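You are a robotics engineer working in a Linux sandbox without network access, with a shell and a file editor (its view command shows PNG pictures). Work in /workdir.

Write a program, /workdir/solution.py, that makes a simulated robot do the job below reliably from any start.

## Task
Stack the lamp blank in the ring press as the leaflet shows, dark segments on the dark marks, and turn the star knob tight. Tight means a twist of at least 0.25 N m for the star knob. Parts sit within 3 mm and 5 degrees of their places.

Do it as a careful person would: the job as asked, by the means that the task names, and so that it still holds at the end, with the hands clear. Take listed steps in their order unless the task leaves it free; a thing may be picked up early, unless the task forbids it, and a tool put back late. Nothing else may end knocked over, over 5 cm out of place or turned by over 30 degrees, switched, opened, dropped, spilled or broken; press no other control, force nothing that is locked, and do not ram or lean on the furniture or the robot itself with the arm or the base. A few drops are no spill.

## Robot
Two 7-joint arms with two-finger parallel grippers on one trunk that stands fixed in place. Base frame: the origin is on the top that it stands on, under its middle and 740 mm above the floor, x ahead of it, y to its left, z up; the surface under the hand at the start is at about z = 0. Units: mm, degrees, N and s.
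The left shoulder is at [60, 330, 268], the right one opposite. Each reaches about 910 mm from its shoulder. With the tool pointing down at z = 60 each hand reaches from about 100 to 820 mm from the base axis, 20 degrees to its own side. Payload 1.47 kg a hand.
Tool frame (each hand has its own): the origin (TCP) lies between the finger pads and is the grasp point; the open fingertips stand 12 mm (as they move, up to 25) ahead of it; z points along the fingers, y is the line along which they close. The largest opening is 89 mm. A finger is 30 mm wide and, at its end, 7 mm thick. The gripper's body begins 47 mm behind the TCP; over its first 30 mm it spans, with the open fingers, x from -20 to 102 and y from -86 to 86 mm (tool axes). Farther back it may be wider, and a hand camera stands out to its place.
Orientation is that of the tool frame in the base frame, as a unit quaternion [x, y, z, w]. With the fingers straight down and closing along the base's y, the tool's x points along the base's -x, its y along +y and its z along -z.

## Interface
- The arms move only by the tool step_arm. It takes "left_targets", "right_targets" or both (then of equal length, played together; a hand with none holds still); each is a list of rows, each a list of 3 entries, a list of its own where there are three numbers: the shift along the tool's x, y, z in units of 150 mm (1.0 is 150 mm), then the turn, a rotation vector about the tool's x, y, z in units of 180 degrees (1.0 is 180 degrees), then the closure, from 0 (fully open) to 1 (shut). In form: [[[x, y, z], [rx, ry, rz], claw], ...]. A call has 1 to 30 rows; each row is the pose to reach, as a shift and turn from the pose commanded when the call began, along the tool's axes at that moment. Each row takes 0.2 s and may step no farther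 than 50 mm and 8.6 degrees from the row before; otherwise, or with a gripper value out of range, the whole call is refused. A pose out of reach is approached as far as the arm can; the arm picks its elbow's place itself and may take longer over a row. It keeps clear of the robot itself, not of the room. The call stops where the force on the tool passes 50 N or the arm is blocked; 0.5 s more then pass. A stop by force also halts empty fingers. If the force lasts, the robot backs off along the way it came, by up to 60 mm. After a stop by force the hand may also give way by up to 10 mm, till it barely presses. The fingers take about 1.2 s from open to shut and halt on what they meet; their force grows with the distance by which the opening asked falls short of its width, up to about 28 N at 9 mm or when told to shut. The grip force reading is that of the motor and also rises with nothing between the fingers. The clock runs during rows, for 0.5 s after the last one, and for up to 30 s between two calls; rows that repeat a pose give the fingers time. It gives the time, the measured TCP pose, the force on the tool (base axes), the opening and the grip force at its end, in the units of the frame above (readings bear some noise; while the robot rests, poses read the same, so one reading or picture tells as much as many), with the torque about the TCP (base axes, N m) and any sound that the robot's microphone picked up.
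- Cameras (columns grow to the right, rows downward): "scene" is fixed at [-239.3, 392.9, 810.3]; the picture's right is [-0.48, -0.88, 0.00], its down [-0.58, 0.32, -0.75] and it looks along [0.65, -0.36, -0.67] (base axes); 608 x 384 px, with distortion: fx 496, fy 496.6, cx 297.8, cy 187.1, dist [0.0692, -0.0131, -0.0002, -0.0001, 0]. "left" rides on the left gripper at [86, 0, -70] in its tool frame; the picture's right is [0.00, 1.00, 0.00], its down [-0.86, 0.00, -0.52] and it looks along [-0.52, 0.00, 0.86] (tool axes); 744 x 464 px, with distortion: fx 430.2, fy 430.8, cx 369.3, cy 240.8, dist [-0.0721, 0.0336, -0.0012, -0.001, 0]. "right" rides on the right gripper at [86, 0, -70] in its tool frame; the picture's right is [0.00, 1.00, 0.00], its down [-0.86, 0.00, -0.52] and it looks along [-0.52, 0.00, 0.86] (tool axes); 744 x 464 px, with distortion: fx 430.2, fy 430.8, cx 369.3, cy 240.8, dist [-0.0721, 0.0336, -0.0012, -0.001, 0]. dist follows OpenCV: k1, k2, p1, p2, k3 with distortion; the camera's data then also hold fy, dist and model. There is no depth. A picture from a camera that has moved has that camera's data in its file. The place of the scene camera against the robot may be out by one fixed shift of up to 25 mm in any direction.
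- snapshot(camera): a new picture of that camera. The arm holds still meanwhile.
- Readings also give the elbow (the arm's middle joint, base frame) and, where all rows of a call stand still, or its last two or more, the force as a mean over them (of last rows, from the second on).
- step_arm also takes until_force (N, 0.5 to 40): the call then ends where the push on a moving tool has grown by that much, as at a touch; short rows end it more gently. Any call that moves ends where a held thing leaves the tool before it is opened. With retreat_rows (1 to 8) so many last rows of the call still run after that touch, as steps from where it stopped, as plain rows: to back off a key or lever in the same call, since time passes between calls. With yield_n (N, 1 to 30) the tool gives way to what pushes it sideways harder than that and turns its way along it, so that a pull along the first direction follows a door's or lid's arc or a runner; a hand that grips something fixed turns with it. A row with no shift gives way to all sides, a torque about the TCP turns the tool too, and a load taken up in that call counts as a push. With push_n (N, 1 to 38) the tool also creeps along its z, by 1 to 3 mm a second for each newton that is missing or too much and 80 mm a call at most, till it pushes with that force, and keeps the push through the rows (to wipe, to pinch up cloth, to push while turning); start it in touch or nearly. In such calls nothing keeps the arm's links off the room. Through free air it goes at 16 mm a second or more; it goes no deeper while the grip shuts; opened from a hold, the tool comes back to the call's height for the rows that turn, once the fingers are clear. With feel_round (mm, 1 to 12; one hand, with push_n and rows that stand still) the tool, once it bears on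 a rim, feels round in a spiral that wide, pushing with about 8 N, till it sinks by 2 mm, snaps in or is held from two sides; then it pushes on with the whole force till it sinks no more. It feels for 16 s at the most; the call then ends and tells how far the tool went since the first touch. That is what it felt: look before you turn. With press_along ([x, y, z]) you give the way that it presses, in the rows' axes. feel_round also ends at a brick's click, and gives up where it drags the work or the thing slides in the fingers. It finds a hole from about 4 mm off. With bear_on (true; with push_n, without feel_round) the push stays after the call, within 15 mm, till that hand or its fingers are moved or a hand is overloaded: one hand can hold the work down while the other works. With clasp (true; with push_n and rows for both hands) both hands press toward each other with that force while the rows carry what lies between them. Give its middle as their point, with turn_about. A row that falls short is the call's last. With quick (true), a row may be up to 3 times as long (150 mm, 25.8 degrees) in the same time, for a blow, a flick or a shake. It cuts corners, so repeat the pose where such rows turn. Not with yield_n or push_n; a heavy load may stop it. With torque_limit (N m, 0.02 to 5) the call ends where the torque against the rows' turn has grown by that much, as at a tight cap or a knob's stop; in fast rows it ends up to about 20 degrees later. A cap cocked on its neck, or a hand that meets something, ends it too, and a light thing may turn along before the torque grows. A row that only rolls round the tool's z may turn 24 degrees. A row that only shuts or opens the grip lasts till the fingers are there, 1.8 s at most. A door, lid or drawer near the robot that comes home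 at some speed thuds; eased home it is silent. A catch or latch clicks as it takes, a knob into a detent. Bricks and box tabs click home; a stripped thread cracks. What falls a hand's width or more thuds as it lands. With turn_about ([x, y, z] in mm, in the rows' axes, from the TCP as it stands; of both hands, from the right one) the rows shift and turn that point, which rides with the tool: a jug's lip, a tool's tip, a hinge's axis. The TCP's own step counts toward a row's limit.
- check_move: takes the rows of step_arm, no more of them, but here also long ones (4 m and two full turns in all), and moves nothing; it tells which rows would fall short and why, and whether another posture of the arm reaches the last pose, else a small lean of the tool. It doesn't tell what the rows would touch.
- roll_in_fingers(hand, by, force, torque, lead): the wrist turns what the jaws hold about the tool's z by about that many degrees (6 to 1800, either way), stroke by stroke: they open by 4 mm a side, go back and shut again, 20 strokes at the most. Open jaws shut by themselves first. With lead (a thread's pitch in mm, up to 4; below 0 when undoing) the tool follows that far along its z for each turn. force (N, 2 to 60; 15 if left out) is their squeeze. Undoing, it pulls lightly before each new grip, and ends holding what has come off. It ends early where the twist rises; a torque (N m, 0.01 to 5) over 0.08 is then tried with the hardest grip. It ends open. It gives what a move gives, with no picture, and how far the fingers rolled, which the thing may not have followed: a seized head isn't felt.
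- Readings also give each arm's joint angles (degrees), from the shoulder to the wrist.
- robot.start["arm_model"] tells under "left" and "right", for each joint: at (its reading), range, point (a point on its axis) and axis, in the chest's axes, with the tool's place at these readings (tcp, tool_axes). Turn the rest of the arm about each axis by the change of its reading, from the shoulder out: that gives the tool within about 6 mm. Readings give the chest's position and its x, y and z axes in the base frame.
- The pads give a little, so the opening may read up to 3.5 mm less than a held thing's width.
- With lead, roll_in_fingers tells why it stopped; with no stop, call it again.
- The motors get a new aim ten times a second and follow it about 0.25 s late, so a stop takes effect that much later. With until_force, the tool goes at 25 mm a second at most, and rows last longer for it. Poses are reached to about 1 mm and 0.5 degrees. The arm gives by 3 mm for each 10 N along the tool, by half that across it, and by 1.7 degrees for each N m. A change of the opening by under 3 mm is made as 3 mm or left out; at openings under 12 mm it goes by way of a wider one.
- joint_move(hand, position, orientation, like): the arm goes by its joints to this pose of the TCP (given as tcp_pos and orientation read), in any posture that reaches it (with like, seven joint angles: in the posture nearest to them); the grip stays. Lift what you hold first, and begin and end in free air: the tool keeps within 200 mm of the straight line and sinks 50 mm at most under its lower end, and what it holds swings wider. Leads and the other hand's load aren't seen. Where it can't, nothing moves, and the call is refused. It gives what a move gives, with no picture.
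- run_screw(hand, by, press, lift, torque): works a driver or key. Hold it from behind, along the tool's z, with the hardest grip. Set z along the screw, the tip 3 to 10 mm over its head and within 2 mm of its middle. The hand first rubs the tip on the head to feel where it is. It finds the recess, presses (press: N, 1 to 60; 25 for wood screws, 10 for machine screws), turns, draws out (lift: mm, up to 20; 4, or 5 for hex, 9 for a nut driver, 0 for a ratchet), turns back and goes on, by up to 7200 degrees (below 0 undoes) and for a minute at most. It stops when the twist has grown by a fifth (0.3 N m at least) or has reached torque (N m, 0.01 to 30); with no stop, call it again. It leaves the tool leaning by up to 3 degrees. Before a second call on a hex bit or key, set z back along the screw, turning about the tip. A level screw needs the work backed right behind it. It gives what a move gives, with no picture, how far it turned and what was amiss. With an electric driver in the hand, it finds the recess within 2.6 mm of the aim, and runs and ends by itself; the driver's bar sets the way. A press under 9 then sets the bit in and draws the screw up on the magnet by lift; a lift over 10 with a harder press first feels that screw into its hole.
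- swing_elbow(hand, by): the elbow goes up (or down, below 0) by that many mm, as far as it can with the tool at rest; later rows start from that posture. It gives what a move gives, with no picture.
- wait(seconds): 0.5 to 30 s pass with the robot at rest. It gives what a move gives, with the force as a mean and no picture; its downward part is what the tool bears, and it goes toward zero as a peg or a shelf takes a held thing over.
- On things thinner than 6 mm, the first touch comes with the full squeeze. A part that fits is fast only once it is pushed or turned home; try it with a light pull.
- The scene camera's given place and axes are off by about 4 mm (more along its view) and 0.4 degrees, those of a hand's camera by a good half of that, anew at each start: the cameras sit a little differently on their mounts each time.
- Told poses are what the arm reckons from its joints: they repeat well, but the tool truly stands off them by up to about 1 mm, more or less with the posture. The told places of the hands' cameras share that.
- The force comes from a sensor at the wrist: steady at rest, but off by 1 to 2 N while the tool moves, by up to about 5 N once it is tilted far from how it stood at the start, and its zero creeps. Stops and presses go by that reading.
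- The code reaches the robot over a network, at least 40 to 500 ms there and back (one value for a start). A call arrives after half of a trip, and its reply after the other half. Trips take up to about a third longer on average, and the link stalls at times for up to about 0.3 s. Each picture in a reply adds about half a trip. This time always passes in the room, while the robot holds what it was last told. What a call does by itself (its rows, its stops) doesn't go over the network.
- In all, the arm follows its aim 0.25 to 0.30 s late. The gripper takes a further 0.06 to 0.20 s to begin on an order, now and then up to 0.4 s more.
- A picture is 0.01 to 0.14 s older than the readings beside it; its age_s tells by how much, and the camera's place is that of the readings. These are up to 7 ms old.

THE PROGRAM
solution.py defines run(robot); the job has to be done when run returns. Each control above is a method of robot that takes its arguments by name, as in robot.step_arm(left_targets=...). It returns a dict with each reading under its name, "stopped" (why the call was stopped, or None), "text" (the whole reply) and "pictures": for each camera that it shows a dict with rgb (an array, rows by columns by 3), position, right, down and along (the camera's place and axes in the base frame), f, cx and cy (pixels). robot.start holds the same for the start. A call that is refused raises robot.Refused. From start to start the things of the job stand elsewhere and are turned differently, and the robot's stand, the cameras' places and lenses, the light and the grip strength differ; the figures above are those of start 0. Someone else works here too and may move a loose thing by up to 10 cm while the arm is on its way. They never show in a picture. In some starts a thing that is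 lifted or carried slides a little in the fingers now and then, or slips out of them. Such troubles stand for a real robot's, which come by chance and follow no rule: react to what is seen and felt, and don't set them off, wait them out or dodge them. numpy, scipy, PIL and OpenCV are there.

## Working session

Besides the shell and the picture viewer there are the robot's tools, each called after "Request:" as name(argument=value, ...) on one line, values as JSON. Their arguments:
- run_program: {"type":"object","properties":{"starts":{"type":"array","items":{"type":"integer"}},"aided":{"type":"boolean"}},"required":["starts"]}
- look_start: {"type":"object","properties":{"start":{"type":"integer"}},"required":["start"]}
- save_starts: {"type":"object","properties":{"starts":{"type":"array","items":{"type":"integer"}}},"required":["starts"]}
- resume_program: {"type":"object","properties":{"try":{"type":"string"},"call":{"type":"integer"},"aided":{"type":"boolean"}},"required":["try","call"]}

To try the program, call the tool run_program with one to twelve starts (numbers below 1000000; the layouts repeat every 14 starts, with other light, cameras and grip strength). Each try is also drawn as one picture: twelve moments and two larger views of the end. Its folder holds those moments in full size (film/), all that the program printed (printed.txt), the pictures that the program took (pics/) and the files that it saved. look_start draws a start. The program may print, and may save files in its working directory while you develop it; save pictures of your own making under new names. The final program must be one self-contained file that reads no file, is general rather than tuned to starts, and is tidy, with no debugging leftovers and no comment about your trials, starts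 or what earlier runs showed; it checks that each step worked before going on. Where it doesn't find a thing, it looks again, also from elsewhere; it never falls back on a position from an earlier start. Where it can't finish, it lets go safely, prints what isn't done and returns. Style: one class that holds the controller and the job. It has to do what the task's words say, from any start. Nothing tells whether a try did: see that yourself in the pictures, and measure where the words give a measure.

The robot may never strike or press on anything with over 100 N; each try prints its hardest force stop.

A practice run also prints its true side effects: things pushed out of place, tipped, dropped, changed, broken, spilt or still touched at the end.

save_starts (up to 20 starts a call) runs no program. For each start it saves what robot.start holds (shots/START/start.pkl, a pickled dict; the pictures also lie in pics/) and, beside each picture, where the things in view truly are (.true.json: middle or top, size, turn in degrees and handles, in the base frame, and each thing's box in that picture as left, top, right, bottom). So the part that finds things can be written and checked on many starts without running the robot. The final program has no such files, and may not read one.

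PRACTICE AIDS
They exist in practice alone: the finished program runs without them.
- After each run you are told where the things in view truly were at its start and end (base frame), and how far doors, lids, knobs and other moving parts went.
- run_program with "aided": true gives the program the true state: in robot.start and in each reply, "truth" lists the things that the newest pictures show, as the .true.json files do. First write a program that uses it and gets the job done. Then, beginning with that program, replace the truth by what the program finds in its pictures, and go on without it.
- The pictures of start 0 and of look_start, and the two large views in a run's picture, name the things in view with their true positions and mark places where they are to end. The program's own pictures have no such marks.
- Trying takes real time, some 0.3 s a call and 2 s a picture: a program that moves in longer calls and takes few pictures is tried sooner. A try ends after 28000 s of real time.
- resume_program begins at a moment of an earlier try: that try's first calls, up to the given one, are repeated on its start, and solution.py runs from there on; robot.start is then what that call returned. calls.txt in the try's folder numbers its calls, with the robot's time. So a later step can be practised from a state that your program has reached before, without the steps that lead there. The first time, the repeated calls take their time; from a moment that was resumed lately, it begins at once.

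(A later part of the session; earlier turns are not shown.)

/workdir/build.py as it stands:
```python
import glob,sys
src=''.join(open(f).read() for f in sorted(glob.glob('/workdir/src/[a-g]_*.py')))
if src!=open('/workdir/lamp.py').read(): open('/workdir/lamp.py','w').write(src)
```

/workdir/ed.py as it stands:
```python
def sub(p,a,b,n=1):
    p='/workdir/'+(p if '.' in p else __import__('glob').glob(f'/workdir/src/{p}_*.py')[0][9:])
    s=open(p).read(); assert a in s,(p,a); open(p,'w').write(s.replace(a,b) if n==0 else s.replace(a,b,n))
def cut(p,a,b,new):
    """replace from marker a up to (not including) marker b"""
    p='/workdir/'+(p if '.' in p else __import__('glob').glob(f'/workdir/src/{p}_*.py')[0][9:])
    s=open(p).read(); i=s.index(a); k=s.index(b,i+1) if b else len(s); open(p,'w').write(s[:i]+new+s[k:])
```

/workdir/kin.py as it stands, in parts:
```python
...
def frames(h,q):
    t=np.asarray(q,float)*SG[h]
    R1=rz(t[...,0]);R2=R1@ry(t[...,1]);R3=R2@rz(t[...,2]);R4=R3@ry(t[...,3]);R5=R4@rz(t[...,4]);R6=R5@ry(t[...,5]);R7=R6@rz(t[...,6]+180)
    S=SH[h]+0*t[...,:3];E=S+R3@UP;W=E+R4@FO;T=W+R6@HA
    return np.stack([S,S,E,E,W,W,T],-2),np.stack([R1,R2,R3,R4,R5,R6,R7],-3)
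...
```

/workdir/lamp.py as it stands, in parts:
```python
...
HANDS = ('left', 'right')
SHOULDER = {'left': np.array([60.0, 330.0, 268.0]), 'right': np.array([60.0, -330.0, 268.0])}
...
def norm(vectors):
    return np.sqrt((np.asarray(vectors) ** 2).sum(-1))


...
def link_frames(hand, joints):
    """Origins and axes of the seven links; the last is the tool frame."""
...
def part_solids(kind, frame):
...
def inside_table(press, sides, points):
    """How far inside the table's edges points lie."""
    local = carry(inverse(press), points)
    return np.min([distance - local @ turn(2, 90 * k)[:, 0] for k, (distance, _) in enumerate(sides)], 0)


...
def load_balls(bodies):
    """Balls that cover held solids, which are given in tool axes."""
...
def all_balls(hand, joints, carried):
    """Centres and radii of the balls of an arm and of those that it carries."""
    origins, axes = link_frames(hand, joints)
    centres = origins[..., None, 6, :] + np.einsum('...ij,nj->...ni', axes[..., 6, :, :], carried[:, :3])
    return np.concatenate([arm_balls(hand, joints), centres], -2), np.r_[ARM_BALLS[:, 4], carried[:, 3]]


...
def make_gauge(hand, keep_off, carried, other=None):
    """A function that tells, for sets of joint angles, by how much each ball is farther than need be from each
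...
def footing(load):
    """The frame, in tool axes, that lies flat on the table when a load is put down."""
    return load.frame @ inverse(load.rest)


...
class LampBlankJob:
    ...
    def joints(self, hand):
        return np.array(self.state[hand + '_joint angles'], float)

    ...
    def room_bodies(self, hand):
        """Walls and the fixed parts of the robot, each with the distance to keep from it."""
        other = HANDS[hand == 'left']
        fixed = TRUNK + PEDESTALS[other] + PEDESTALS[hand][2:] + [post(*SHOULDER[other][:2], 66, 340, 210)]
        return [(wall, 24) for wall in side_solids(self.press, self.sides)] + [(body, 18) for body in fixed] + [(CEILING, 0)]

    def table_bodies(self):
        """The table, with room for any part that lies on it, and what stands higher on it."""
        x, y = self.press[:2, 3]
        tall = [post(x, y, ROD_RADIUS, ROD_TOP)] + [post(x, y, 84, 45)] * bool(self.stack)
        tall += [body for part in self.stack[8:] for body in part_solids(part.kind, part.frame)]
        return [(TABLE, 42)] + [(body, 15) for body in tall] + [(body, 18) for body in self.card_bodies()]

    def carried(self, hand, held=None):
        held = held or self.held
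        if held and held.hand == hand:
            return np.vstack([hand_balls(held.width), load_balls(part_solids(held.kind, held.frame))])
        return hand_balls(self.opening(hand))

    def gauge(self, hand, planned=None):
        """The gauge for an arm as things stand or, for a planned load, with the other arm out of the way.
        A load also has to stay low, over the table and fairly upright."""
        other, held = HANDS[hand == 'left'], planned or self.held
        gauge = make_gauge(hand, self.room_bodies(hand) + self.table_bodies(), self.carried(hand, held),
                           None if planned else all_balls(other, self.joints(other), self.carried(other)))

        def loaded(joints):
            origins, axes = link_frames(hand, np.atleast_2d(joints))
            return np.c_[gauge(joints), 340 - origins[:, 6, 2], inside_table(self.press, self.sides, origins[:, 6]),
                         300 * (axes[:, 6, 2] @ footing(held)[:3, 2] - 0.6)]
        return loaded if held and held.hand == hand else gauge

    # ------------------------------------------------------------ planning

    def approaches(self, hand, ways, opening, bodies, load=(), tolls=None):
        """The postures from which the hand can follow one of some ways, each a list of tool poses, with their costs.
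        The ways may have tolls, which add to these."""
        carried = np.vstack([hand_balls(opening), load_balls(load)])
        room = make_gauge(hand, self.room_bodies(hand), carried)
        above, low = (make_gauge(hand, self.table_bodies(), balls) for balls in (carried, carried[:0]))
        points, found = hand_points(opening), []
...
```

View /workdir/runs/047_start127/looks/316.png

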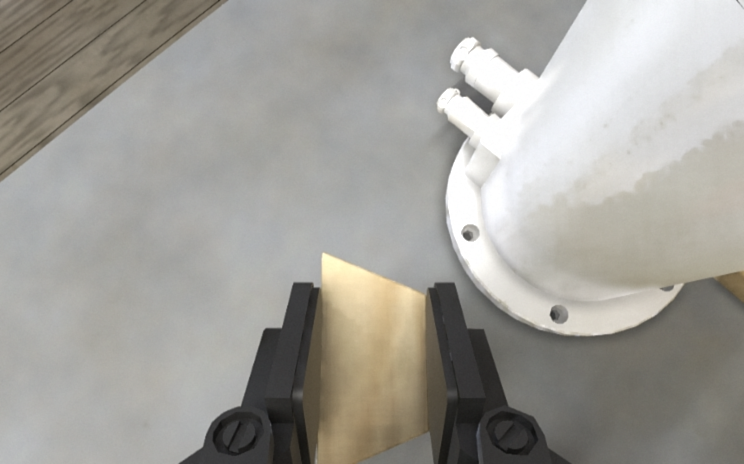

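View /workdir/runs/047_start127/film/07_554s.png

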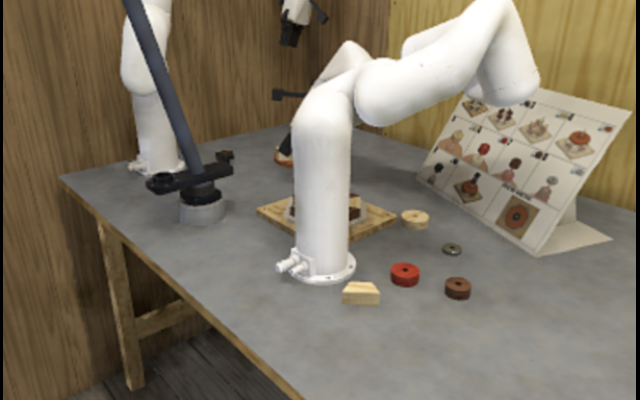

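```bash
cd /workdir; cat > /tmp/e6.py <<'EOF'
from ed import *
cut('f','''    def gauge(self, hand, planned=None):''','''    # ------------------------------------------------------------ planning''','''    def gauge(self, hand, planned=None):
        """The gauge for an arm as things stand or, for a planned load, with the other arm out of the way.
        A load also has to stay low, over the table, fairly upright and well off the pedestals."""
        other, held = HANDS[hand == 'left'], planned or self.held
        gauge = make_gauge(hand, self.room_bodies(hand) + self.table_bodies(), self.carried(hand, held),
                           None if planned else all_balls(other, self.joints(other), self.carried(other)))
        if not held or held.hand != hand:
            return gauge
        balls, upright = load_balls(part_solids(held.kind, held.frame)), footing(held)[:3, 2]

        def loaded(joints):
            tcp, axes = (frames[:, 6] for frames in link_frames(hand, np.atleast_2d(joints)))
            centres = tcp[:, None] + balls[:, :3] @ axes.swapaxes(1, 2)
            aside = [(norm((centres - shoulder)[..., :2]) - balls[:, 3]).min(1) - 85 for shoulder in SHOULDER.values()]
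            return np.column_stack([gauge(joints), 340 - tcp[:, 2], inside_table(self.press, self.sides, tcp),
                                    300 * (axes[:, 2] @ upright - 0.6), *aside])
        return loaded

''')
EOF
PYTHONPATH=.:$PYTHONPATH python3 /tmp/e6.py; python3 build.py; grep -n "def gauge" -A22 lamp.py | sed -n 12,40p; python3 t48.py 047_start127 319 | grep gauge; cat all9.sh; nproc
```

```text
1162-
1163-def joint_distance(one, other):
1164-    return norm((np.asarray(one) - other) * JOINT_WEIGHT)
1165-
1166-
1167-def nearness(one, other):
1168-    """1 for the same posture, falling to 0 for quite different ones."""
1169-    return np.exp(-(joint_distance(one, other) / 28) ** 2)
1170-
1171-
1172-def strain(joints):
1173-    """A cost for joints near their stops and for an arm near full stretch."""
--
1584:    def gauge(self, hand, planned=None):
1585-        """The gauge for an arm as things stand or, for a planned load, with the other arm out of the way.
1586-        A load also has to stay low, over the table, fairly upright and well off the pedestals."""
1587-        other, held = HANDS[hand == 'left'], planned or self.held
1588-        gauge = make_gauge(hand, self.room_bodies(hand) + self.table_bodies(), self.carried(hand, held),
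1589-                           None if planned else all_balls(other, self.joints(other), self.carried(other)))
1590-        if not held or held.hand != hand:
1591-            return gauge
1592-        balls, upright = load_balls(part_solids(held.kind, held.frame)), footing(held)[:3, 2]
1593-
1594-        def loaded(joints):
1595-            tcp, axes = (frames[:, 6] for frames in link_frames(hand, np.atleast_2d(joints)))
1596-            centres = tcp[:, None] + balls[:, :3] @ axes.swapaxes(1, 2)
1597-            aside = [(norm((centres - shoulder)[..., :2]) - balls[:, 3]).min(1) - 85 for shoulder in SHOULDER.values()]
1598-            return np.column_stack([gauge(joints), 340 - tcp[:, 2], inside_table(self.press, self.sides, tcp),
1599-                                    300 * (axes[:, 2] @ upright - 0.6), *aside])
  gauge -25.144776383789747 1124
  gauge -20.511889079856786 1124
export OMP_NUM_THREADS=1
python3 t9.py 1 3 5 7 9 11 13 > /tmp/a.txt 2>&1 &
python3 t9.py 0 2 4 6 8 10 12 > /tmp/b.txt 2>&1; wait; cat /tmp/a.txt /tmp/b.txt
2
```

```bash
cd /workdir; timeout 570 bash all9.sh | cut -c1-250
```

```text
1 109s 188 da:l36/30 c65 m9 5s | da:l36/30 c79 m10 4s | da*:r0/30 d54 c194 m15 15s | da*:r38/57 d43 c374 m12 10s | da:r36/30 c119 m12 Z[109, 247, 235, 166, 109, 140, 137] | pa:r36/30 c89 m15 Z[109, 109, 298, 332, 332, 331, 325, 312, 283, 229, 109, 10
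3 55s 118 da:l36/30 c59 m6 4s | pa:l36/30 c42 m6 5s | pa*:r20/30 c151 m17 4s
5 68s 118 da:r36/30 c55 m9 Z[-441, -459, 169, 204, 198, 165, 137] | da:l36/30 c108 m9 Z[109, 198, 172, 137] | pa:r36/30 c42 m13 6s | pa:r36/30 c63 m3 4s | pa*:r38/57 d43 c139 m9 19s
7 71s 114 da:l36/30 c44 m6 5s | da*:l-25/57 d132 c306 m12 16s | pa:l36/30 c34 m7 4s | st*:r38/56 c61 m3 6s
9 52s 111 da:r36/30 c33 m7 Z[-547, 139, 164, 205, 137] 5s | da:r36/30 c52 m6 Z[191, 189, 137] | da*:l38/57 d43 c146 m10 | pa:l36/30 c41 m2 5s | st*:l56/56 d30 c158 m11
11 66s 132 da:r36/30 c48 m6 4s | da*:l56/57 d100 c286 m20 | pa:l36/30 c41 m4 5s | pa:r36/30/9 c240 m15 | st*:r38/56 c78 m12
13 58s 132 pa:r36/30 c40 m10 5s | pa*:l38/57 d43 c122 m8 4s | st*:r38/56 c84 m6
0 58s 112 da:r55/30 d96 c185 m10 | da*:l38/57 d43 c143 m15 | pa:r36/30 c41 m8 5s | pa:r36/30 c28 m8 Z[139, 179, 234, 185, 137] 4s | pa*:l38/57 d43 c201 m12 Z[102, 102, 172, 219, 228, 102, 94] 7s
2 156s 219 da:l36/30 c56 m5 5s | da:l36/30 c47 m6 4s | da*:r38/30 c153 m14 | pa:l36/30 c61 m8 6s | pa*:l38/30 c146 m23 13s | pa:l36/30 c41 m7 4s | pa*:l38/30 c104 m22 48s | pa:l36/30 c111 m24 5s | pa:l55/30 d96 c362 m6 5s | sm:l41/42 c173 m17
4 54s 137 da*:l56/57 d70 c212 m9 | pa:l36/30 c43 m7 5s | st*:l38/56 c79 m8
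6 51s 125 da:l45/30 c79 m6 Z[165, 243, 195, 109, 137] | pa:l36/30 c28 m3 5s | st:l0/56 c170 m14
8 65s 154 da:l36/30 c160 m9 Z[109, 179, 268, 201, 137] | pa:r36/30 c53 m12 4s | pa*:l48/62 d58 c155 m7 5s | pa*:r38/57 d43 c373 m16 | pa:l55/30 d96 c262 m15
10 54s 116 da:l36/30 c46 m8 4s | da*:l38/62 d43 c152 m10 | da:l36/30 c75 m12 Z[109, 109, 190, 246, 201, 139, 137] | pa:r36/30 c38 m7 5s | pa:r36/30 c44 m5 4s
12 48s 98 da:r36/30 c47 m6 5s | da:l36/30 c43 m9 Z[119, 154, 204, 137] | pa:l36/30 c24 m7 5s
```

```bash
cd /workdir; grep -c "NO" /tmp/a.txt /tmp/b.txt; head -1 /tmp/a.txt | cut -c240-700; grep "^2 " /tmp/b.txt | cut -c240-600
```

```text
/tmp/a.txt:0
/tmp/b.txt:0
29, 109, 109, 137] 4s | pa*:r38/57 d43 c149 m13 Z[102, 130, 202, 229, 192, 153, 124, 107, 105, 102, 94] 6s | pa:r45/30 c238 m14 | sh:l41/53 c71 m20 Z[-169, -199, -232, -213, -190, -163, -181, -279, -309, -320, -334, 116, 131, 186, 232, 288, 264, 251]
m17
```

Request:
run_program(starts=[136,137,138,139,140,141,142,143,144,146,147,148], aided=true)

```text
start 136: the program ran to its end; ended at 987 s after 539 calls; force stops 0; side effects: none; picture: runs/048_start136/film.png
truly, at the start (base frame, mm): dark segment middle [455.0, -147.0, 13.0], turned 38.0 degrees; pale segment middle [534.0, 195.0, 13.0], turned -22.0 degrees; dark segment middle [627.0, 199.0, 13.0], turned -109.0 degrees; pale segment middle [285.0, 130.0, 13.0], turned -56.0 degrees; dark segment middle [866.0, 66.0, 13.0], turned 1.0 degrees; pale segment middle [132.0, 197.0, 13.0], turned 33.0 degrees; dark segment middle [874.0, 164.0, 13.0], turned -111.0 degrees; pale segment middle [384.0, 235.0, 13.0], turned 116.0 degrees; shoulder disc middle [678.0, -73.0, 18.0], turned -50.0 degrees; large neck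 ring middle [293.0, -81.0, 10.0], turned 101.0 degrees; middle neck ring middle [260.0, 35.0, 10.0], turned 111.0 degrees; small neck ring middle [187.0, 39.0, 10.0], turned 167.0 degrees; thick washer middle [92.0, 66.0, 5.0], turned 22.0 degrees; star knob middle [653.0, 110.0, 15.0], turned -133.0 degrees; leaflet middle [450.0, -338.0, 133.0], turned -174.0 degrees
truly, at the end (base frame, mm): dark segment middle [520.0, 55.0, 31.0], turned 90.0 degrees; dark segment middle [400.0, 54.0, 31.0], turned -90.0 degrees; pale segment middle [417.0, 12.0, 31.0], turned -45.0 degrees; pale segment middle [417.0, 97.0, 31.0], turned -135.0 degrees; dark segment middle [459.0, 114.0, 31.0], turned -180.0 degrees; pale segment middle [502.0, 98.0, 31.0], turned 135.0 degrees; shoulder disc middle [460.0, 54.0, 62.0], turned -68.0 degrees; large neck ring middle [460.0, 55.0, 90.0], turned 126.0 degrees; middle neck ring middle [460.0, 56.0, 110.0], turned 151.0 degrees; small neck ring middle [460.0, 56.0, 130.0], turned 107.0 degrees; thick washer middle [459.0, 55.0, 144.0], turned -58.0 degrees; star knob middle [460.0, 55.0, 164.0], turned 67.0 degrees; leaflet middle [450.0, -338.0, 133.0], turned -174.0 degrees
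Done.
stack 14 real 1162

start 137: the program ran to its end; ended at 856 s after 484 calls; force stops 0; side effects: none; picture: runs/048_start137/film.png
truly, at the start (base frame, mm): dark segment middle [658.0, 98.0, 13.0], turned 169.0 degrees; pale segment middle [168.0, 293.0, 13.0], turned -19.0 degrees; dark segment middle [717.0, 198.0, 13.0], turned 149.0 degrees; pale segment middle [274.0, 81.0, 13.0], turned -84.0 degrees; dark segment middle [766.0, 123.0, 13.0], turned -161.0 degrees; pale segment middle [431.0, 270.0, 13.0], turned 58.0 degrees; dark segment middle [921.0, 197.0, 13.0], turned 81.0 degrees; pale segment middle [121.0, 23.0, 13.0], turned -44.0 degrees; shoulder disc middle [657.0, -54.0, 18.0], turned 99.0 degrees; large neck ring middle [436.0, -88.0, 10.0], turned 132.0 degrees; middle neck ring middle [558.0, 211.0, 10.0], turned 2.0 degrees; small neck ring middle [317.0, 293.0, 10.0], turned -128.0 degrees; thick washer middle [334.0, -127.0, 5.0], turned 89.0 degrees; star knob middle [805.0, -108.0, 15.0], turned 118.0 degrees; leaflet middle [368.0, -355.0, 133.0], turned -176.0 degrees
truly, at the end (base frame, mm): dark segment middle [460.0, 115.0, 31.0], turned 180.0 degrees; pale segment middle [502.0, 98.0, 31.0], turned 135.0 degrees; dark segment middle [520.0, 55.0, 31.0], turned 90.0 degrees; pale segment middle [418.0, 97.0, 31.0], turned -135.0 degrees; dark segment middle [400.0, 55.0, 31.0], turned -90.0 degrees; shoulder disc middle [460.0, 54.0, 62.0], turned 83.0 degrees; large neck ring middle [460.0, 56.0, 90.0], turned 128.0 degrees; middle neck ring middle [460.0, 55.0, 110.0], turned 43.0 degrees; small neck ring middle [460.0, 55.0, 130.0], turned -128.0 degrees; thick washer middle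 [461.0, 55.0, 144.0], turned 169.0 degrees; star knob middle [460.0, 55.0, 164.0], turned -122.0 degrees
Done.
stack 14 real 1023

start 138: the program ran to its end; ended at 759 s after 412 calls; force stops 0; side effects: none; picture: runs/048_start138/film.png
truly, at the start (base frame, mm): dark segment middle [406.0, -228.0, 13.0], turned 120.0 degrees; pale segment middle [606.0, -12.0, 13.0], turned -95.0 degrees; dark segment middle [158.0, -143.0, 13.0], turned 60.0 degrees; pale segment middle [486.0, 147.0, 13.0], turned 44.0 degrees; dark segment middle [260.0, -81.0, 13.0], turned 113.0 degrees; pale segment middle [594.0, 85.0, 13.0], turned -46.0 degrees; dark segment middle [75.0, -100.0, 13.0], turned 179.0 degrees; pale segment middle [802.0, -96.0, 13.0], turned 170.0 degrees; shoulder disc middle [205.0, 119.0, 18.0], turned 17.0 degrees; large neck ring middle [681.0, 28.0, 10.0], turned 106.0 degrees; middle neck ring middle [385.0, 149.0, 10.0], turned -69.0 degrees; small neck ring middle [637.0, -122.0, 10.0], turned -164.0 degrees; thick washer middle [589.0, 172.0, 5.0], turned -96.0 degrees; star knob middle [249.0, -227.0, 15.0], turned -160.0 degrees; leaflet middle [566.0, 322.0, 133.0], turned 5.0 degrees
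truly, at the end (base frame, mm): dark segment middle [500.0, -55.0, 31.0], turned 90.0 degrees; pale segment middle [483.0, -98.0, 31.0], turned 45.0 degrees; dark segment middle [440.0, 5.0, 31.0], turned -180.0 degrees; pale segment middle [398.0, -12.0, 31.0], turned -135.0 degrees; pale segment middle [482.0, -12.0, 31.0], turned 135.0 degrees; shoulder disc middle [440.0, -54.0, 62.0], turned 15.0 degrees; large neck ring middle [439.0, -55.0, 90.0], turned -175.0 degrees; middle neck ring middle [440.0, -55.0, 110.0], turned -50.0 degrees; small neck ring middle [440.0, -55.0, 130.0], turned -104.0 degrees; thick washer middle [439.0, -55.0, 144.0], turned -16.0 degrees; star knob middle [440.0, -55.0, 164.0], turned -164.0 degrees; leaflet middle [566.0, 322.0, 133.0], turned 5.0 degrees
Done.
stack 14 real 917

start 139: the program ran to its end; ended at 879 s after 483 calls; force stops 0; side effects: none; picture: runs/048_start139/film.png
truly, at the start (base frame, mm): dark segment middle [656.0, 79.0, 13.0], turned 160.0 degrees; pale segment middle [192.0, -129.0, 13.0], turned -95.0 degrees; dark segment middle [796.0, 255.0, 13.0], turned -111.0 degrees; pale segment middle [484.0, 247.0, 13.0], turned 11.0 degrees; dark segment middle [787.0, 158.0, 13.0], turned 99.0 degrees; pale segment middle [90.0, -124.0, 13.0], turned 98.0 degrees; dark segment middle [651.0, 303.0, 13.0], turned -53.0 degrees; pale segment middle [248.0, 281.0, 13.0], turned -65.0 degrees; shoulder disc middle [650.0, -91.0, 18.0], turned 180.0 degrees; large neck ring middle [355.0, -118.0, 10.0], turned 1.0 degrees; middle neck ring middle [249.0, -54.0, 10.0], turned 176.0 degrees; small neck ring middle [246.0, 156.0, 10.0], turned -75.0 degrees; thick washer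 middle [204.0, 89.0, 5.0], turned 165.0 degrees; star knob middle [807.0, 66.0, 15.0], turned -105.0 degrees; leaflet middle [402.0, -308.0, 133.0], turned -179.0 degrees
truly, at the end (base frame, mm): dark segment middle [459.0, 116.0, 31.0], turned 180.0 degrees; pale segment middle [418.0, 13.0, 31.0], turned -45.0 degrees; dark segment middle [520.0, 54.0, 31.0], turned 90.0 degrees; pale segment middle [502.0, 13.0, 31.0], turned 45.0 degrees; dark segment middle [460.0, -5.0, 31.0], turned 0.0 degrees; pale segment middle [503.0, 96.0, 31.0], turned 135.0 degrees; shoulder disc middle [460.0, 55.0, 62.0], turned -177.0 degrees; large neck ring middle [461.0, 55.0, 90.0], turned 60.0 degrees; middle neck ring middle [460.0, 56.0, 110.0], turned -124.0 degrees; small neck ring middle [460.0, 56.0, 130.0], turned -95.0 degrees; thick washer middle [460.0, 55.0, 144.0], turned 165.0 degrees; star knob middle [460.0, 55.0, 164.0], turned -77.0 degrees; leaflet middle [402.0, -308.0, 133.0], turned -179.0 degrees
Done.
stack 14 real 993

start 140: the program ran to its end; ended at 804 s after 453 calls; force stops 0; side effects: none; picture: runs/048_start140/film.png
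truly, at the start (base frame, mm): dark segment middle [429.0, 258.0, 13.0], turned -126.0 degrees; pale segment middle [274.0, 136.0, 13.0], turned 121.0 degrees; dark segment middle [799.0, 140.0, 13.0], turned -124.0 degrees; pale segment middle [174.0, 127.0, 13.0], turned -20.0 degrees; dark segment middle [580.0, 212.0, 13.0], turned 163.0 degrees; pale segment middle [204.0, -31.0, 13.0], turned -32.0 degrees; dark segment middle [847.0, 50.0, 13.0], turned -74.0 degrees; pale segment middle [111.0, -38.0, 13.0], turned -82.0 degrees; shoulder disc middle [640.0, -116.0, 18.0], turned 172.0 degrees; large neck ring middle [481.0, -123.0, 10.0], turned 152.0 degrees; middle neck ring middle [338.0, -114.0, 10.0], turned -173.0 degrees; small neck ring middle [201.0, -125.0, 10.0], turned -23.0 degrees; thick washer middle [121.0, -151.0, 5.0], turned -119.0 degrees; star knob middle [707.0, 82.0, 15.0], turned -15.0 degrees; leaflet middle [420.0, -339.0, 133.0], turned 174.0 degrees
truly, at the end (base frame, mm): dark segment middle [460.0, 115.0, 31.0], turned -180.0 degrees; dark segment middle [461.0, -5.0, 31.0], turned 0.0 degrees; pale segment middle [417.0, 98.0, 31.0], turned -135.0 degrees; pale segment middle [419.0, 12.0, 31.0], turned -45.0 degrees; dark segment middle [400.0, 55.0, 31.0], turned -90.0 degrees; shoulder disc middle [461.0, 54.0, 62.0], turned -125.0 degrees; large neck ring middle [460.0, 55.0, 90.0], turned 150.0 degrees; middle neck ring middle [459.0, 55.0, 110.0], turned 147.0 degrees; small neck ring middle [460.0, 55.0, 130.0], turned 17.0 degrees; thick washer middle [460.0, 54.0, 144.0], turned -80.0 degrees; star knob middle [460.0, 55.0, 164.0], turned -178.0 degrees; leaflet middle [420.0, -339.0, 133.0], turned 174.0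 degrees
Done.
stack 14 real 961

start 141: the program ran to its end; ended at 1019 s after 551 calls; force stops 0; side effects: none; picture: runs/048_start141/film.png
truly, at the start (base frame, mm): dark segment middle [213.0, -369.0, 13.0], turned -159.0 degrees; pale segment middle [40.0, -450.0, 13.0], turned -45.0 degrees; dark segment middle [200.0, 58.0, 13.0], turned -143.0 degrees; pale segment middle [332.0, -221.0, 13.0], turned 87.0 degrees; dark segment middle [31.0, 140.0, 13.0], turned 45.0 degrees; pale segment middle [254.0, -578.0, 13.0], turned -174.0 degrees; dark segment middle [75.0, 220.0, 13.0], turned -138.0 degrees; pale segment middle [16.0, -622.0, 13.0], turned -16.0 degrees; shoulder disc middle [399.0, 143.0, 18.0], turned 142.0 degrees; large neck ring middle [324.0, -332.0, 10.0], turned 177.0 degrees; middle neck ring middle [142.0, -457.0, 10.0], turned 176.0 degrees; small neck ring middle [177.0, -542.0, 10.0], turned 127.0 degrees; thick washer middle [287.0, -453.0, 5.0], turned 175.0 degrees; star knob middle [217.0, 257.0, 15.0], turned 67.0 degrees; leaflet middle [543.0, -403.0, 133.0], turned -110.0 degrees
truly, at the end (base frame, mm): dark segment middle [195.0, -130.0, 31.0], turned 180.0 degrees; pale segment middle [153.0, -232.0, 31.0], turned -45.0 degrees; dark segment middle [134.0, -190.0, 31.0], turned -90.0 degrees; pale segment middle [153.0, -148.0, 31.0], turned -135.0 degrees; shoulder disc middle [195.0, -191.0, 62.0], turned 111.0 degrees; large neck ring middle [195.0, -191.0, 90.0], turned 108.0 degrees; middle neck ring middle [194.0, -190.0, 110.0], turned -174.0 degrees; small neck ring middle [194.0, -190.0, 130.0], turned 157.0 degrees; thick washer middle [195.0, -190.0, 144.0], turned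 -135.0 degrees; star knob middle [195.0, -190.0, 164.0], turned -112.0 degrees
Done.
stack 14 real 1235

start 142: the program ran to its end; ended at 1416 s after 627 calls; force stops 0; side effects: none; picture: runs/048_start142/film.png
truly, at the start (base frame, mm): dark segment middle [200.0, 302.0, 13.0], turned 84.0 degrees; pale segment middle [92.0, -38.0, 13.0], turned -10.0 degrees; dark segment middle [417.0, 12.0, 13.0], turned 81.0 degrees; pale segment middle [254.0, -121.0, 13.0], turned 141.0 degrees; dark segment middle [479.0, 394.0, 13.0], turned 21.0 degrees; pale segment middle [-97.0, -255.0, 13.0], turned 63.0 degrees; dark segment middle [595.0, 315.0, 13.0], turned -101.0 degrees; pale segment middle [-187.0, -45.0, 13.0], turned -159.0 degrees; shoulder disc middle [482.0, 175.0, 18.0], turned -36.0 degrees; large neck ring middle [55.0, -137.0, 10.0], turned 123.0 degrees; middle neck ring middle [293.0, -36.0, 10.0], turned 37.0 degrees; small neck ring middle [83.0, 178.0, 10.0], turned 54.0 degrees; thick washer middle [324.0, -109.0, 5.0], turned 69.0 degrees; star knob middle [253.0, 498.0, 15.0], turned 143.0 degrees; leaflet middle [499.0, -210.0, 133.0], turned -141.0 degrees
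truly, at the end (base frame, mm): dark segment middle [174.0, 38.0, 31.0], turned -44.0 degrees; pale segment middle [155.0, 82.0, 31.0], turned -90.0 degrees; dark segment middle [175.0, 125.0, 31.0], turned -136.0 degrees; shoulder disc middle [215.0, 82.0, 62.0], turned 26.0 degrees; large neck ring middle [216.0, 81.0, 90.0], turned -169.0 degrees; middle neck ring middle [216.0, 82.0, 110.0], turned 63.0 degrees; small neck ring middle [216.0, 82.0, 130.0], turned 39.0 degrees; thick washer middle [216.0, 81.0, 144.0], turned 55.0 degrees; star knob middle [216.0, 81.0, 164.0], turned 137.0 degrees; leaflet middle [499.0, -210.0, 133.0], turned -141.0 degrees
Done.
stack 14 real 2051

start 143: the program ran to its end; ended at 1019 s after 527 calls; force stops 0; side effects: none; picture: runs/048_start143/film.png
truly, at the start (base frame, mm): dark segment middle [589.0, 152.0, 13.0], turned -39.0 degrees; pale segment middle [223.0, 1.0, 13.0], turned -7.0 degrees; dark segment middle [840.0, 77.0, 13.0], turned 23.0 degrees; pale segment middle [33.0, 121.0, 13.0], turned 54.0 degrees; dark segment middle [683.0, 337.0, 13.0], turned 138.0 degrees; pale segment middle [-105.0, 172.0, 13.0], turned -3.0 degrees; dark segment middle [807.0, 263.0, 13.0], turned -7.0 degrees; pale segment middle [257.0, 199.0, 13.0], turned -61.0 degrees; shoulder disc middle [630.0, -58.0, 18.0], turned -115.0 degrees; large neck ring middle [120.0, 61.0, 10.0], turned 68.0 degrees; middle neck ring middle [307.0, -123.0, 10.0], turned 53.0 degrees; small neck ring middle [213.0, 119.0, 10.0], turned 39.0 degrees; thick washer middle [205.0, -67.0, 5.0], turned 41.0 degrees; star knob middle [683.0, 103.0, 15.0], turned 158.0 degrees; leaflet middle [633.0, -52.0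, 87.0], turned -95.0 degrees
truly, at the end (base frame, mm): pale segment middle [452.0, 13.0, 31.0], turned 45.0 degrees; pale segment middle [452.0, 97.0, 31.0], turned 135.0 degrees; dark segment middle [470.0, 55.0, 31.0], turned 90.0 degrees; dark segment middle [410.0, 115.0, 31.0], turned 180.0 degrees; pale segment middle [368.0, 97.0, 31.0], turned -135.0 degrees; shoulder disc middle [410.0, 55.0, 62.0], turned -54.0 degrees; large neck ring middle [410.0, 56.0, 90.0], turned 9.0 degrees; middle neck ring middle [411.0, 55.0, 110.0], turned -6.0 degrees; small neck ring middle [410.0, 55.0, 130.0], turned 39.0 degrees; thick washer middle [409.0, 55.0, 144.0], turned 2.0 degrees; star knob middle [410.0, 55.0, 164.0], turned 2.0 degrees; leaflet middle [695.0, -71.0, 85.0], turned -82.0 degrees
Done.
stack 14 real 1188

start 144: the program ran to its end; ended at 849 s after 471 calls; force stops 0; side effects: none; picture: runs/048_start144/film.png
truly, at the start (base frame, mm): dark segment middle [618.0, 169.0, 13.0], turned -86.0 degrees; pale segment middle [150.0, 244.0, 13.0], turned 84.0 degrees; dark segment middle [388.0, 239.0, 13.0], turned -23.0 degrees; pale segment middle [492.0, -110.0, 13.0], turned 176.0 degrees; dark segment middle [795.0, 225.0, 13.0], turned 9.0 degrees; pale segment middle [184.0, 168.0, 13.0], turned 153.0 degrees; dark segment middle [906.0, 132.0, 13.0], turned 37.0 degrees; pale segment middle [276.0, 108.0, 13.0], turned 48.0 degrees; shoulder disc middle [673.0, -99.0, 18.0], turned -51.0 degrees; large neck ring middle [121.0, -180.0, 10.0], turned -101.0 degrees; middle neck ring middle [243.0, -25.0, 10.0], turned 124.0 degrees; small neck ring middle [103.0, 154.0, 10.0], turned 126.0 degrees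; thick washer middle [362.0, -119.0, 5.0], turned -11.0 degrees; star knob middle [834.0, 7.0, 15.0], turned -105.0 degrees; leaflet middle [421.0, -342.0, 133.0], turned 180.0 degrees
truly, at the end (base frame, mm): dark segment middle [519.0, 56.0, 31.0], turned 90.0 degrees; pale segment middle [502.0, 98.0, 31.0], turned 135.0 degrees; dark segment middle [460.0, 115.0, 31.0], turned -180.0 degrees; shoulder disc middle [461.0, 55.0, 62.0], turned -126.0 degrees; large neck ring middle [460.0, 55.0, 90.0], turned -78.0 degrees; middle neck ring middle [459.0, 55.0, 110.0], turned 164.0 degrees; small neck ring middle [460.0, 55.0, 130.0], turned 6.0 degrees; thick washer middle [460.0, 55.0, 144.0], turned 30.0 degrees; star knob middle [460.0, 55.0, 164.0], turned 21.0 degrees; leaflet middle [421.0, -342.0, 133.0], turned 180.0 degrees
Done.
stack 14 real 1043

start 146: the program ran to its end; ended at 1063 s after 539 calls; force stops 0; side effects: none; picture: runs/048_start146/film.png
truly, at the start (base frame, mm): dark segment middle [277.0, 650.0, 13.0], turned 169.0 degrees; pale segment middle [479.0, -157.0, 13.0], turned 133.0 degrees; dark segment middle [509.0, 218.0, 13.0], turned -169.0 degrees; pale segment middle [220.0, 17.0, 13.0], turned 34.0 degrees; pale segment middle [169.0, -217.0, 13.0], turned 118.0 degrees; dark segment middle [108.0, 626.0, 13.0], turned -12.0 degrees; pale segment middle [462.0, 146.0, 13.0], turned -14.0 degrees; shoulder disc middle [435.0, 499.0, 18.0], turned 86.0 degrees; large neck ring middle [379.0, -37.0, 10.0], turned -97.0 degrees; middle neck ring middle [512.0, 61.0, 10.0], turned -42.0 degrees; small neck ring middle [217.0, -135.0, 10.0], turned 17.0 degrees; thick washer middle [307.0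, -166.0, 5.0], turned 79.0 degrees; star knob middle [55.0, 510.0, 15.0], turned -169.0 degrees; leaflet middle [682.0, 167.0, 133.0], turned -90.0 degrees
truly, at the end (base frame, mm): pale segment middle [253.0, 167.0, 31.0], turned -45.0 degrees; dark segment middle [235.0, 209.0, 31.0], turned -90.0 degrees; dark segment middle [296.0, 150.0, 31.0], turned 0.0 degrees; shoulder disc middle [296.0, 210.0, 62.0], turned -6.0 degrees; large neck ring middle [295.0, 211.0, 90.0], turned -111.0 degrees; middle neck ring middle [296.0, 210.0, 110.0], turned -12.0 degrees; small neck ring middle [295.0, 210.0, 130.0], turned -74.0 degrees; thick washer middle [294.0, 210.0, 144.0], turned 13.0 degrees; star knob middle [295.0, 210.0, 164.0], turned 146.0 degrees
Done.
stack 14 real 1180

start 147: the program ran to its end; ended at 911 s after 476 calls; force stops 0; side effects: none; picture: runs/048_start147/film.png
truly, at the start (base frame, mm): dark segment middle [261.0, -73.0, 13.0], turned -93.0 degrees; pale segment middle [705.0, -105.0, 13.0], turned -110.0 degrees; dark segment middle [190.0, -182.0, 13.0], turned -33.0 degrees; pale segment middle [745.0, -336.0, 13.0], turned -76.0 degrees; dark segment middle [29.0, -227.0, 13.0], turned 7.0 degrees; pale segment middle [621.0, -79.0, 13.0], turned 111.0 degrees; dark segment middle [401.0, -313.0, 13.0], turned 147.0 degrees; pale segment middle [783.0, -83.0, 13.0], turned 76.0 degrees; shoulder disc middle [223.0, 141.0, 18.0], turned -91.0 degrees; large neck ring middle [623.0, 50.0, 10.0], turned -14.0 degrees; middle neck ring middle [380.0, 106.0, 10.0], turned 9.0 degrees; small neck ring middle [784.0, 66.0, 10.0], turned 29.0 degrees; thick washer middle [691.0, -227.0, 5.0],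 turned 2.0 degrees; star knob middle [135.0, 1.0, 15.0], turned 67.0 degrees
truly, at the end (base frame, mm): dark segment middle [440.0, -115.0, 31.0], turned 0.0 degrees; pale segment middle [483.0, -97.0, 31.0], turned 45.0 degrees; dark segment middle [500.0, -54.0, 31.0], turned 90.0 degrees; shoulder disc middle [440.0, -55.0, 62.0], turned -110.0 degrees; large neck ring middle [440.0, -55.0, 90.0], turned 46.0 degrees; middle neck ring middle [439.0, -56.0, 110.0], turned 30.0 degrees; small neck ring middle [440.0, -55.0, 130.0], turned -91.0 degrees; thick washer middle [439.0, -55.0, 144.0], turned 81.0 degrees; star knob middle [440.0, -55.0, 164.0], turned 20.0 degrees; leaflet middle [614.0, 271.0, 133.0], turned 0.0 degrees
Done.
stack 14 real 1093

start 148: the program ran to its end; ended at 1036 s after 566 calls; force stops 0; side effects: none; picture: runs/048_start148/film.png
truly, at the start (base frame, mm): dark segment middle [124.0, 513.0, 13.0], turned 142.0 degrees; pale segment middle [17.0, 187.0, 13.0], turned -88.0 degrees; dark segment middle [244.0, 604.0, 13.0], turned 92.0 degrees; pale segment middle [187.0, -40.0, 13.0], turned -178.0 degrees; dark segment middle [-72.0, 485.0, 13.0], turned 123.0 degrees; pale segment middle [112.0, -46.0, 13.0], turned 61.0 degrees; dark segment middle [374.0, 268.0, 13.0], turned -137.0 degrees; pale segment middle [223.0, -117.0, 13.0], turned -84.0 degrees; shoulder disc middle [281.0, 460.0, 18.0], turned -1.0 degrees; middle neck ring middle [439.0, -9.0, 10.0], turned 56.0 degrees; small neck ring middle [188.0, -278.0, 10.0], turned -109.0 degrees; thick washer middle [356.0, 100.0, 5.0], turned -46.0 degrees; star knob middle [421.0, 545.0, 15.0], turned 142.0 degrees; leaflet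 middle [606.0, 152.0, 133.0], turned -94.0 degrees
truly, at the end (base frame, mm): dark segment middle [256.0, 210.0, 31.0], turned 90.0 degrees; dark segment middle [135.0, 210.0, 31.0], turned -90.0 degrees; pale segment middle [238.0, 252.0, 31.0], turned 135.0 degrees; dark segment middle [196.0, 270.0, 31.0], turned 180.0 degrees; pale segment middle [152.0, 168.0, 31.0], turned -45.0 degrees; pale segment middle [238.0, 168.0, 31.0], turned 45.0 degrees; shoulder disc middle [195.0, 211.0, 62.0], turned 9.0 degrees; large neck ring middle [196.0, 210.0, 90.0], turned 91.0 degrees; middle neck ring middle [195.0, 210.0, 110.0], turned 105.0 degrees; small neck ring middle [195.0, 210.0, 130.0], turned -139.0 degrees; thick washer middle [195.0, 209.0, 145.0], turned -44.0 degrees; star knob middle [195.0, 210.0, 166.0], turned -128.0 degrees; leaflet middle [606.0, 152.0, 133.0], turned -94.0 degrees
Not done: all is stacked, but the star knob is not tight.
stack 14 real 1195
```

```bash
cd /workdir; python3 ev.py 048 | sed 's/stopped ([a-z]* hand): the held thing left the tool//g; s/s[0-9]*#[0-9]* refused; //g' | cut -c1-900
```

```text
048_start136 s0#16 near-18idx182; s3#91 fetch; s7#237 SOUND:STOP  stopped (right hand): the held thing left the t; s7#237 travel-FAIL; s7#238 search; s7#246 ex:pale(314.8,175.2,15.1 y-39.3 t90.2) [25s]; s7#246 fetch; s7#279 search; s7#287 ex:pale(136.3,-90.6,15.0 y-142.6 t89.8) [25s]; s7#287 fetch; s13#477 feel[0.0,-0.6,-0.9]; s13#539 END stack 14 real 1162s
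048_start137 s3#89 fetch; s3#117 near-17idx502; s6#213 pick-FAIL; s6#213 search; s6#223 ex:pale(222.4,308.2,0.9 y-106.3 t1.7) [3s]; s9#318 feel[-0.8,0.6,-3.2]; s13#385 fetch; s13#394 slid(5,-3,2deg); s13#484 END stack 14 real 1023s
048_start138 s3#87 near-18idx134; s9#266 feel[-0.4,0.1,-1.2]; s13#412 END stack 14 real 917s
048_start139 s2#77 slid(-6,-1,-6deg); s7#200 fetch; s7#233 pick-FAIL; s7#233 search; s7#242 ex:pale(508.6,349.8,0.3 y-6.2 t0.7) [10s]; s13#379 fetch; s13#388 slid(5,-3,2deg); s13#483 END stack 14 real 993s
048_start140 s3#90 fetch; s7#212 fetch; s8#271 slid(-2,3,-1deg); s8#281 feel[0.5,-1.8,-79.7]; s13#453 END stack 14 real 961s
048_start141 s2#69 fetch; s3#115 fetch; s3#119 travel-FAIL; s3#119 pick-FAIL; s3#119 fetch; s3#120 travel-FAIL; s3#120 pick-FAIL; s3#120 fetch; s6#257 fetch; s8#375 feel; s13#487 near-22idx0; s13#551 END stack 14 real 1235s
048_start142 s0#26 SOUND:STOP stopped in row 1 (right hand): the held thing left the tool; s0#28 search; s0#43 ex:dark(257.6,114.8,21.5 y-132.1 t16.0) [44s]; s0#43 fetch; s3#156 fetch; s5#226 fetch; s6#287 fetch; s7#343 fetch; s7#409 feel[-1.8,0.6,-1.9]; s8#426 slid(-1,4,0deg); s13#627 END stack 14 real 2051s
048_start143 s0#68 slid(-5,2,-4deg); s1#90 slid(-4,4,-1deg); s4#180 slid(-5,4,-3deg); s7#249 fetch; s13#527 END stack 14 real 1188s
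048_start144 s0#15 near-17idx182; s3#93 fetch; s8#272 feel[0.8,0.4,-2.5]; s10#319 feel[-1.7,0.3,-1.9]; s13#370 fetch; s13#381 slid(5,-3,2deg); s13#471 END stack 14 real 1043s
048_start146 s2#79 pick-FAIL; s2#79 search; s2#83 ex:dark(199.2,622.8,0.4 y82.0 t1.0) [16s]; s7#235 SOUND:STOP stopped in row 6 (left hand): the held thing left the tool; s7#236 pick-FAIL; s7#236 search; s7#247 ex:pale(171.6,-215.5,15.3 y61.1 t89.5) [25s]; s7#247 fetch; s7#270 search; s7#277 ex:pale(466.6,-239.2,15.0 y176.9 t89.7) [28s]; s7#277 fetch; s7#316 slid(-4,4,-2deg); s13#474 slid(-1,-1,2deg); s13#539 END stack 14 real 1180s
048_start147 s0#34 feel[1.0,0.8,-0.9]; s3#87 fetch; s5#180 forget:pale segment; s5#180 forget:pale segment; s5#180 pick-FAIL; s7#232 search; s7#241 ex:pale(745.2,-336.2,0.1 y-165.9 t0.3) [26s]; s13#378 fetch; s13#387 slid(5,-3,1deg); s13#476 END stack 14 real 1093s
048_start148 s3#97 fetch; s6#206 fetch; s7#256 fetch; s7#299 slid(-0,2,1deg); s8#326 slid(-2,3,-0deg); s12#432 feel[-1.1,0.5,-1.7]; s13#460 near-79idx0; s13#561 tighten-FAIL; s13#562 near-71idx0; s13#566 END stack 14 real 1195s
```

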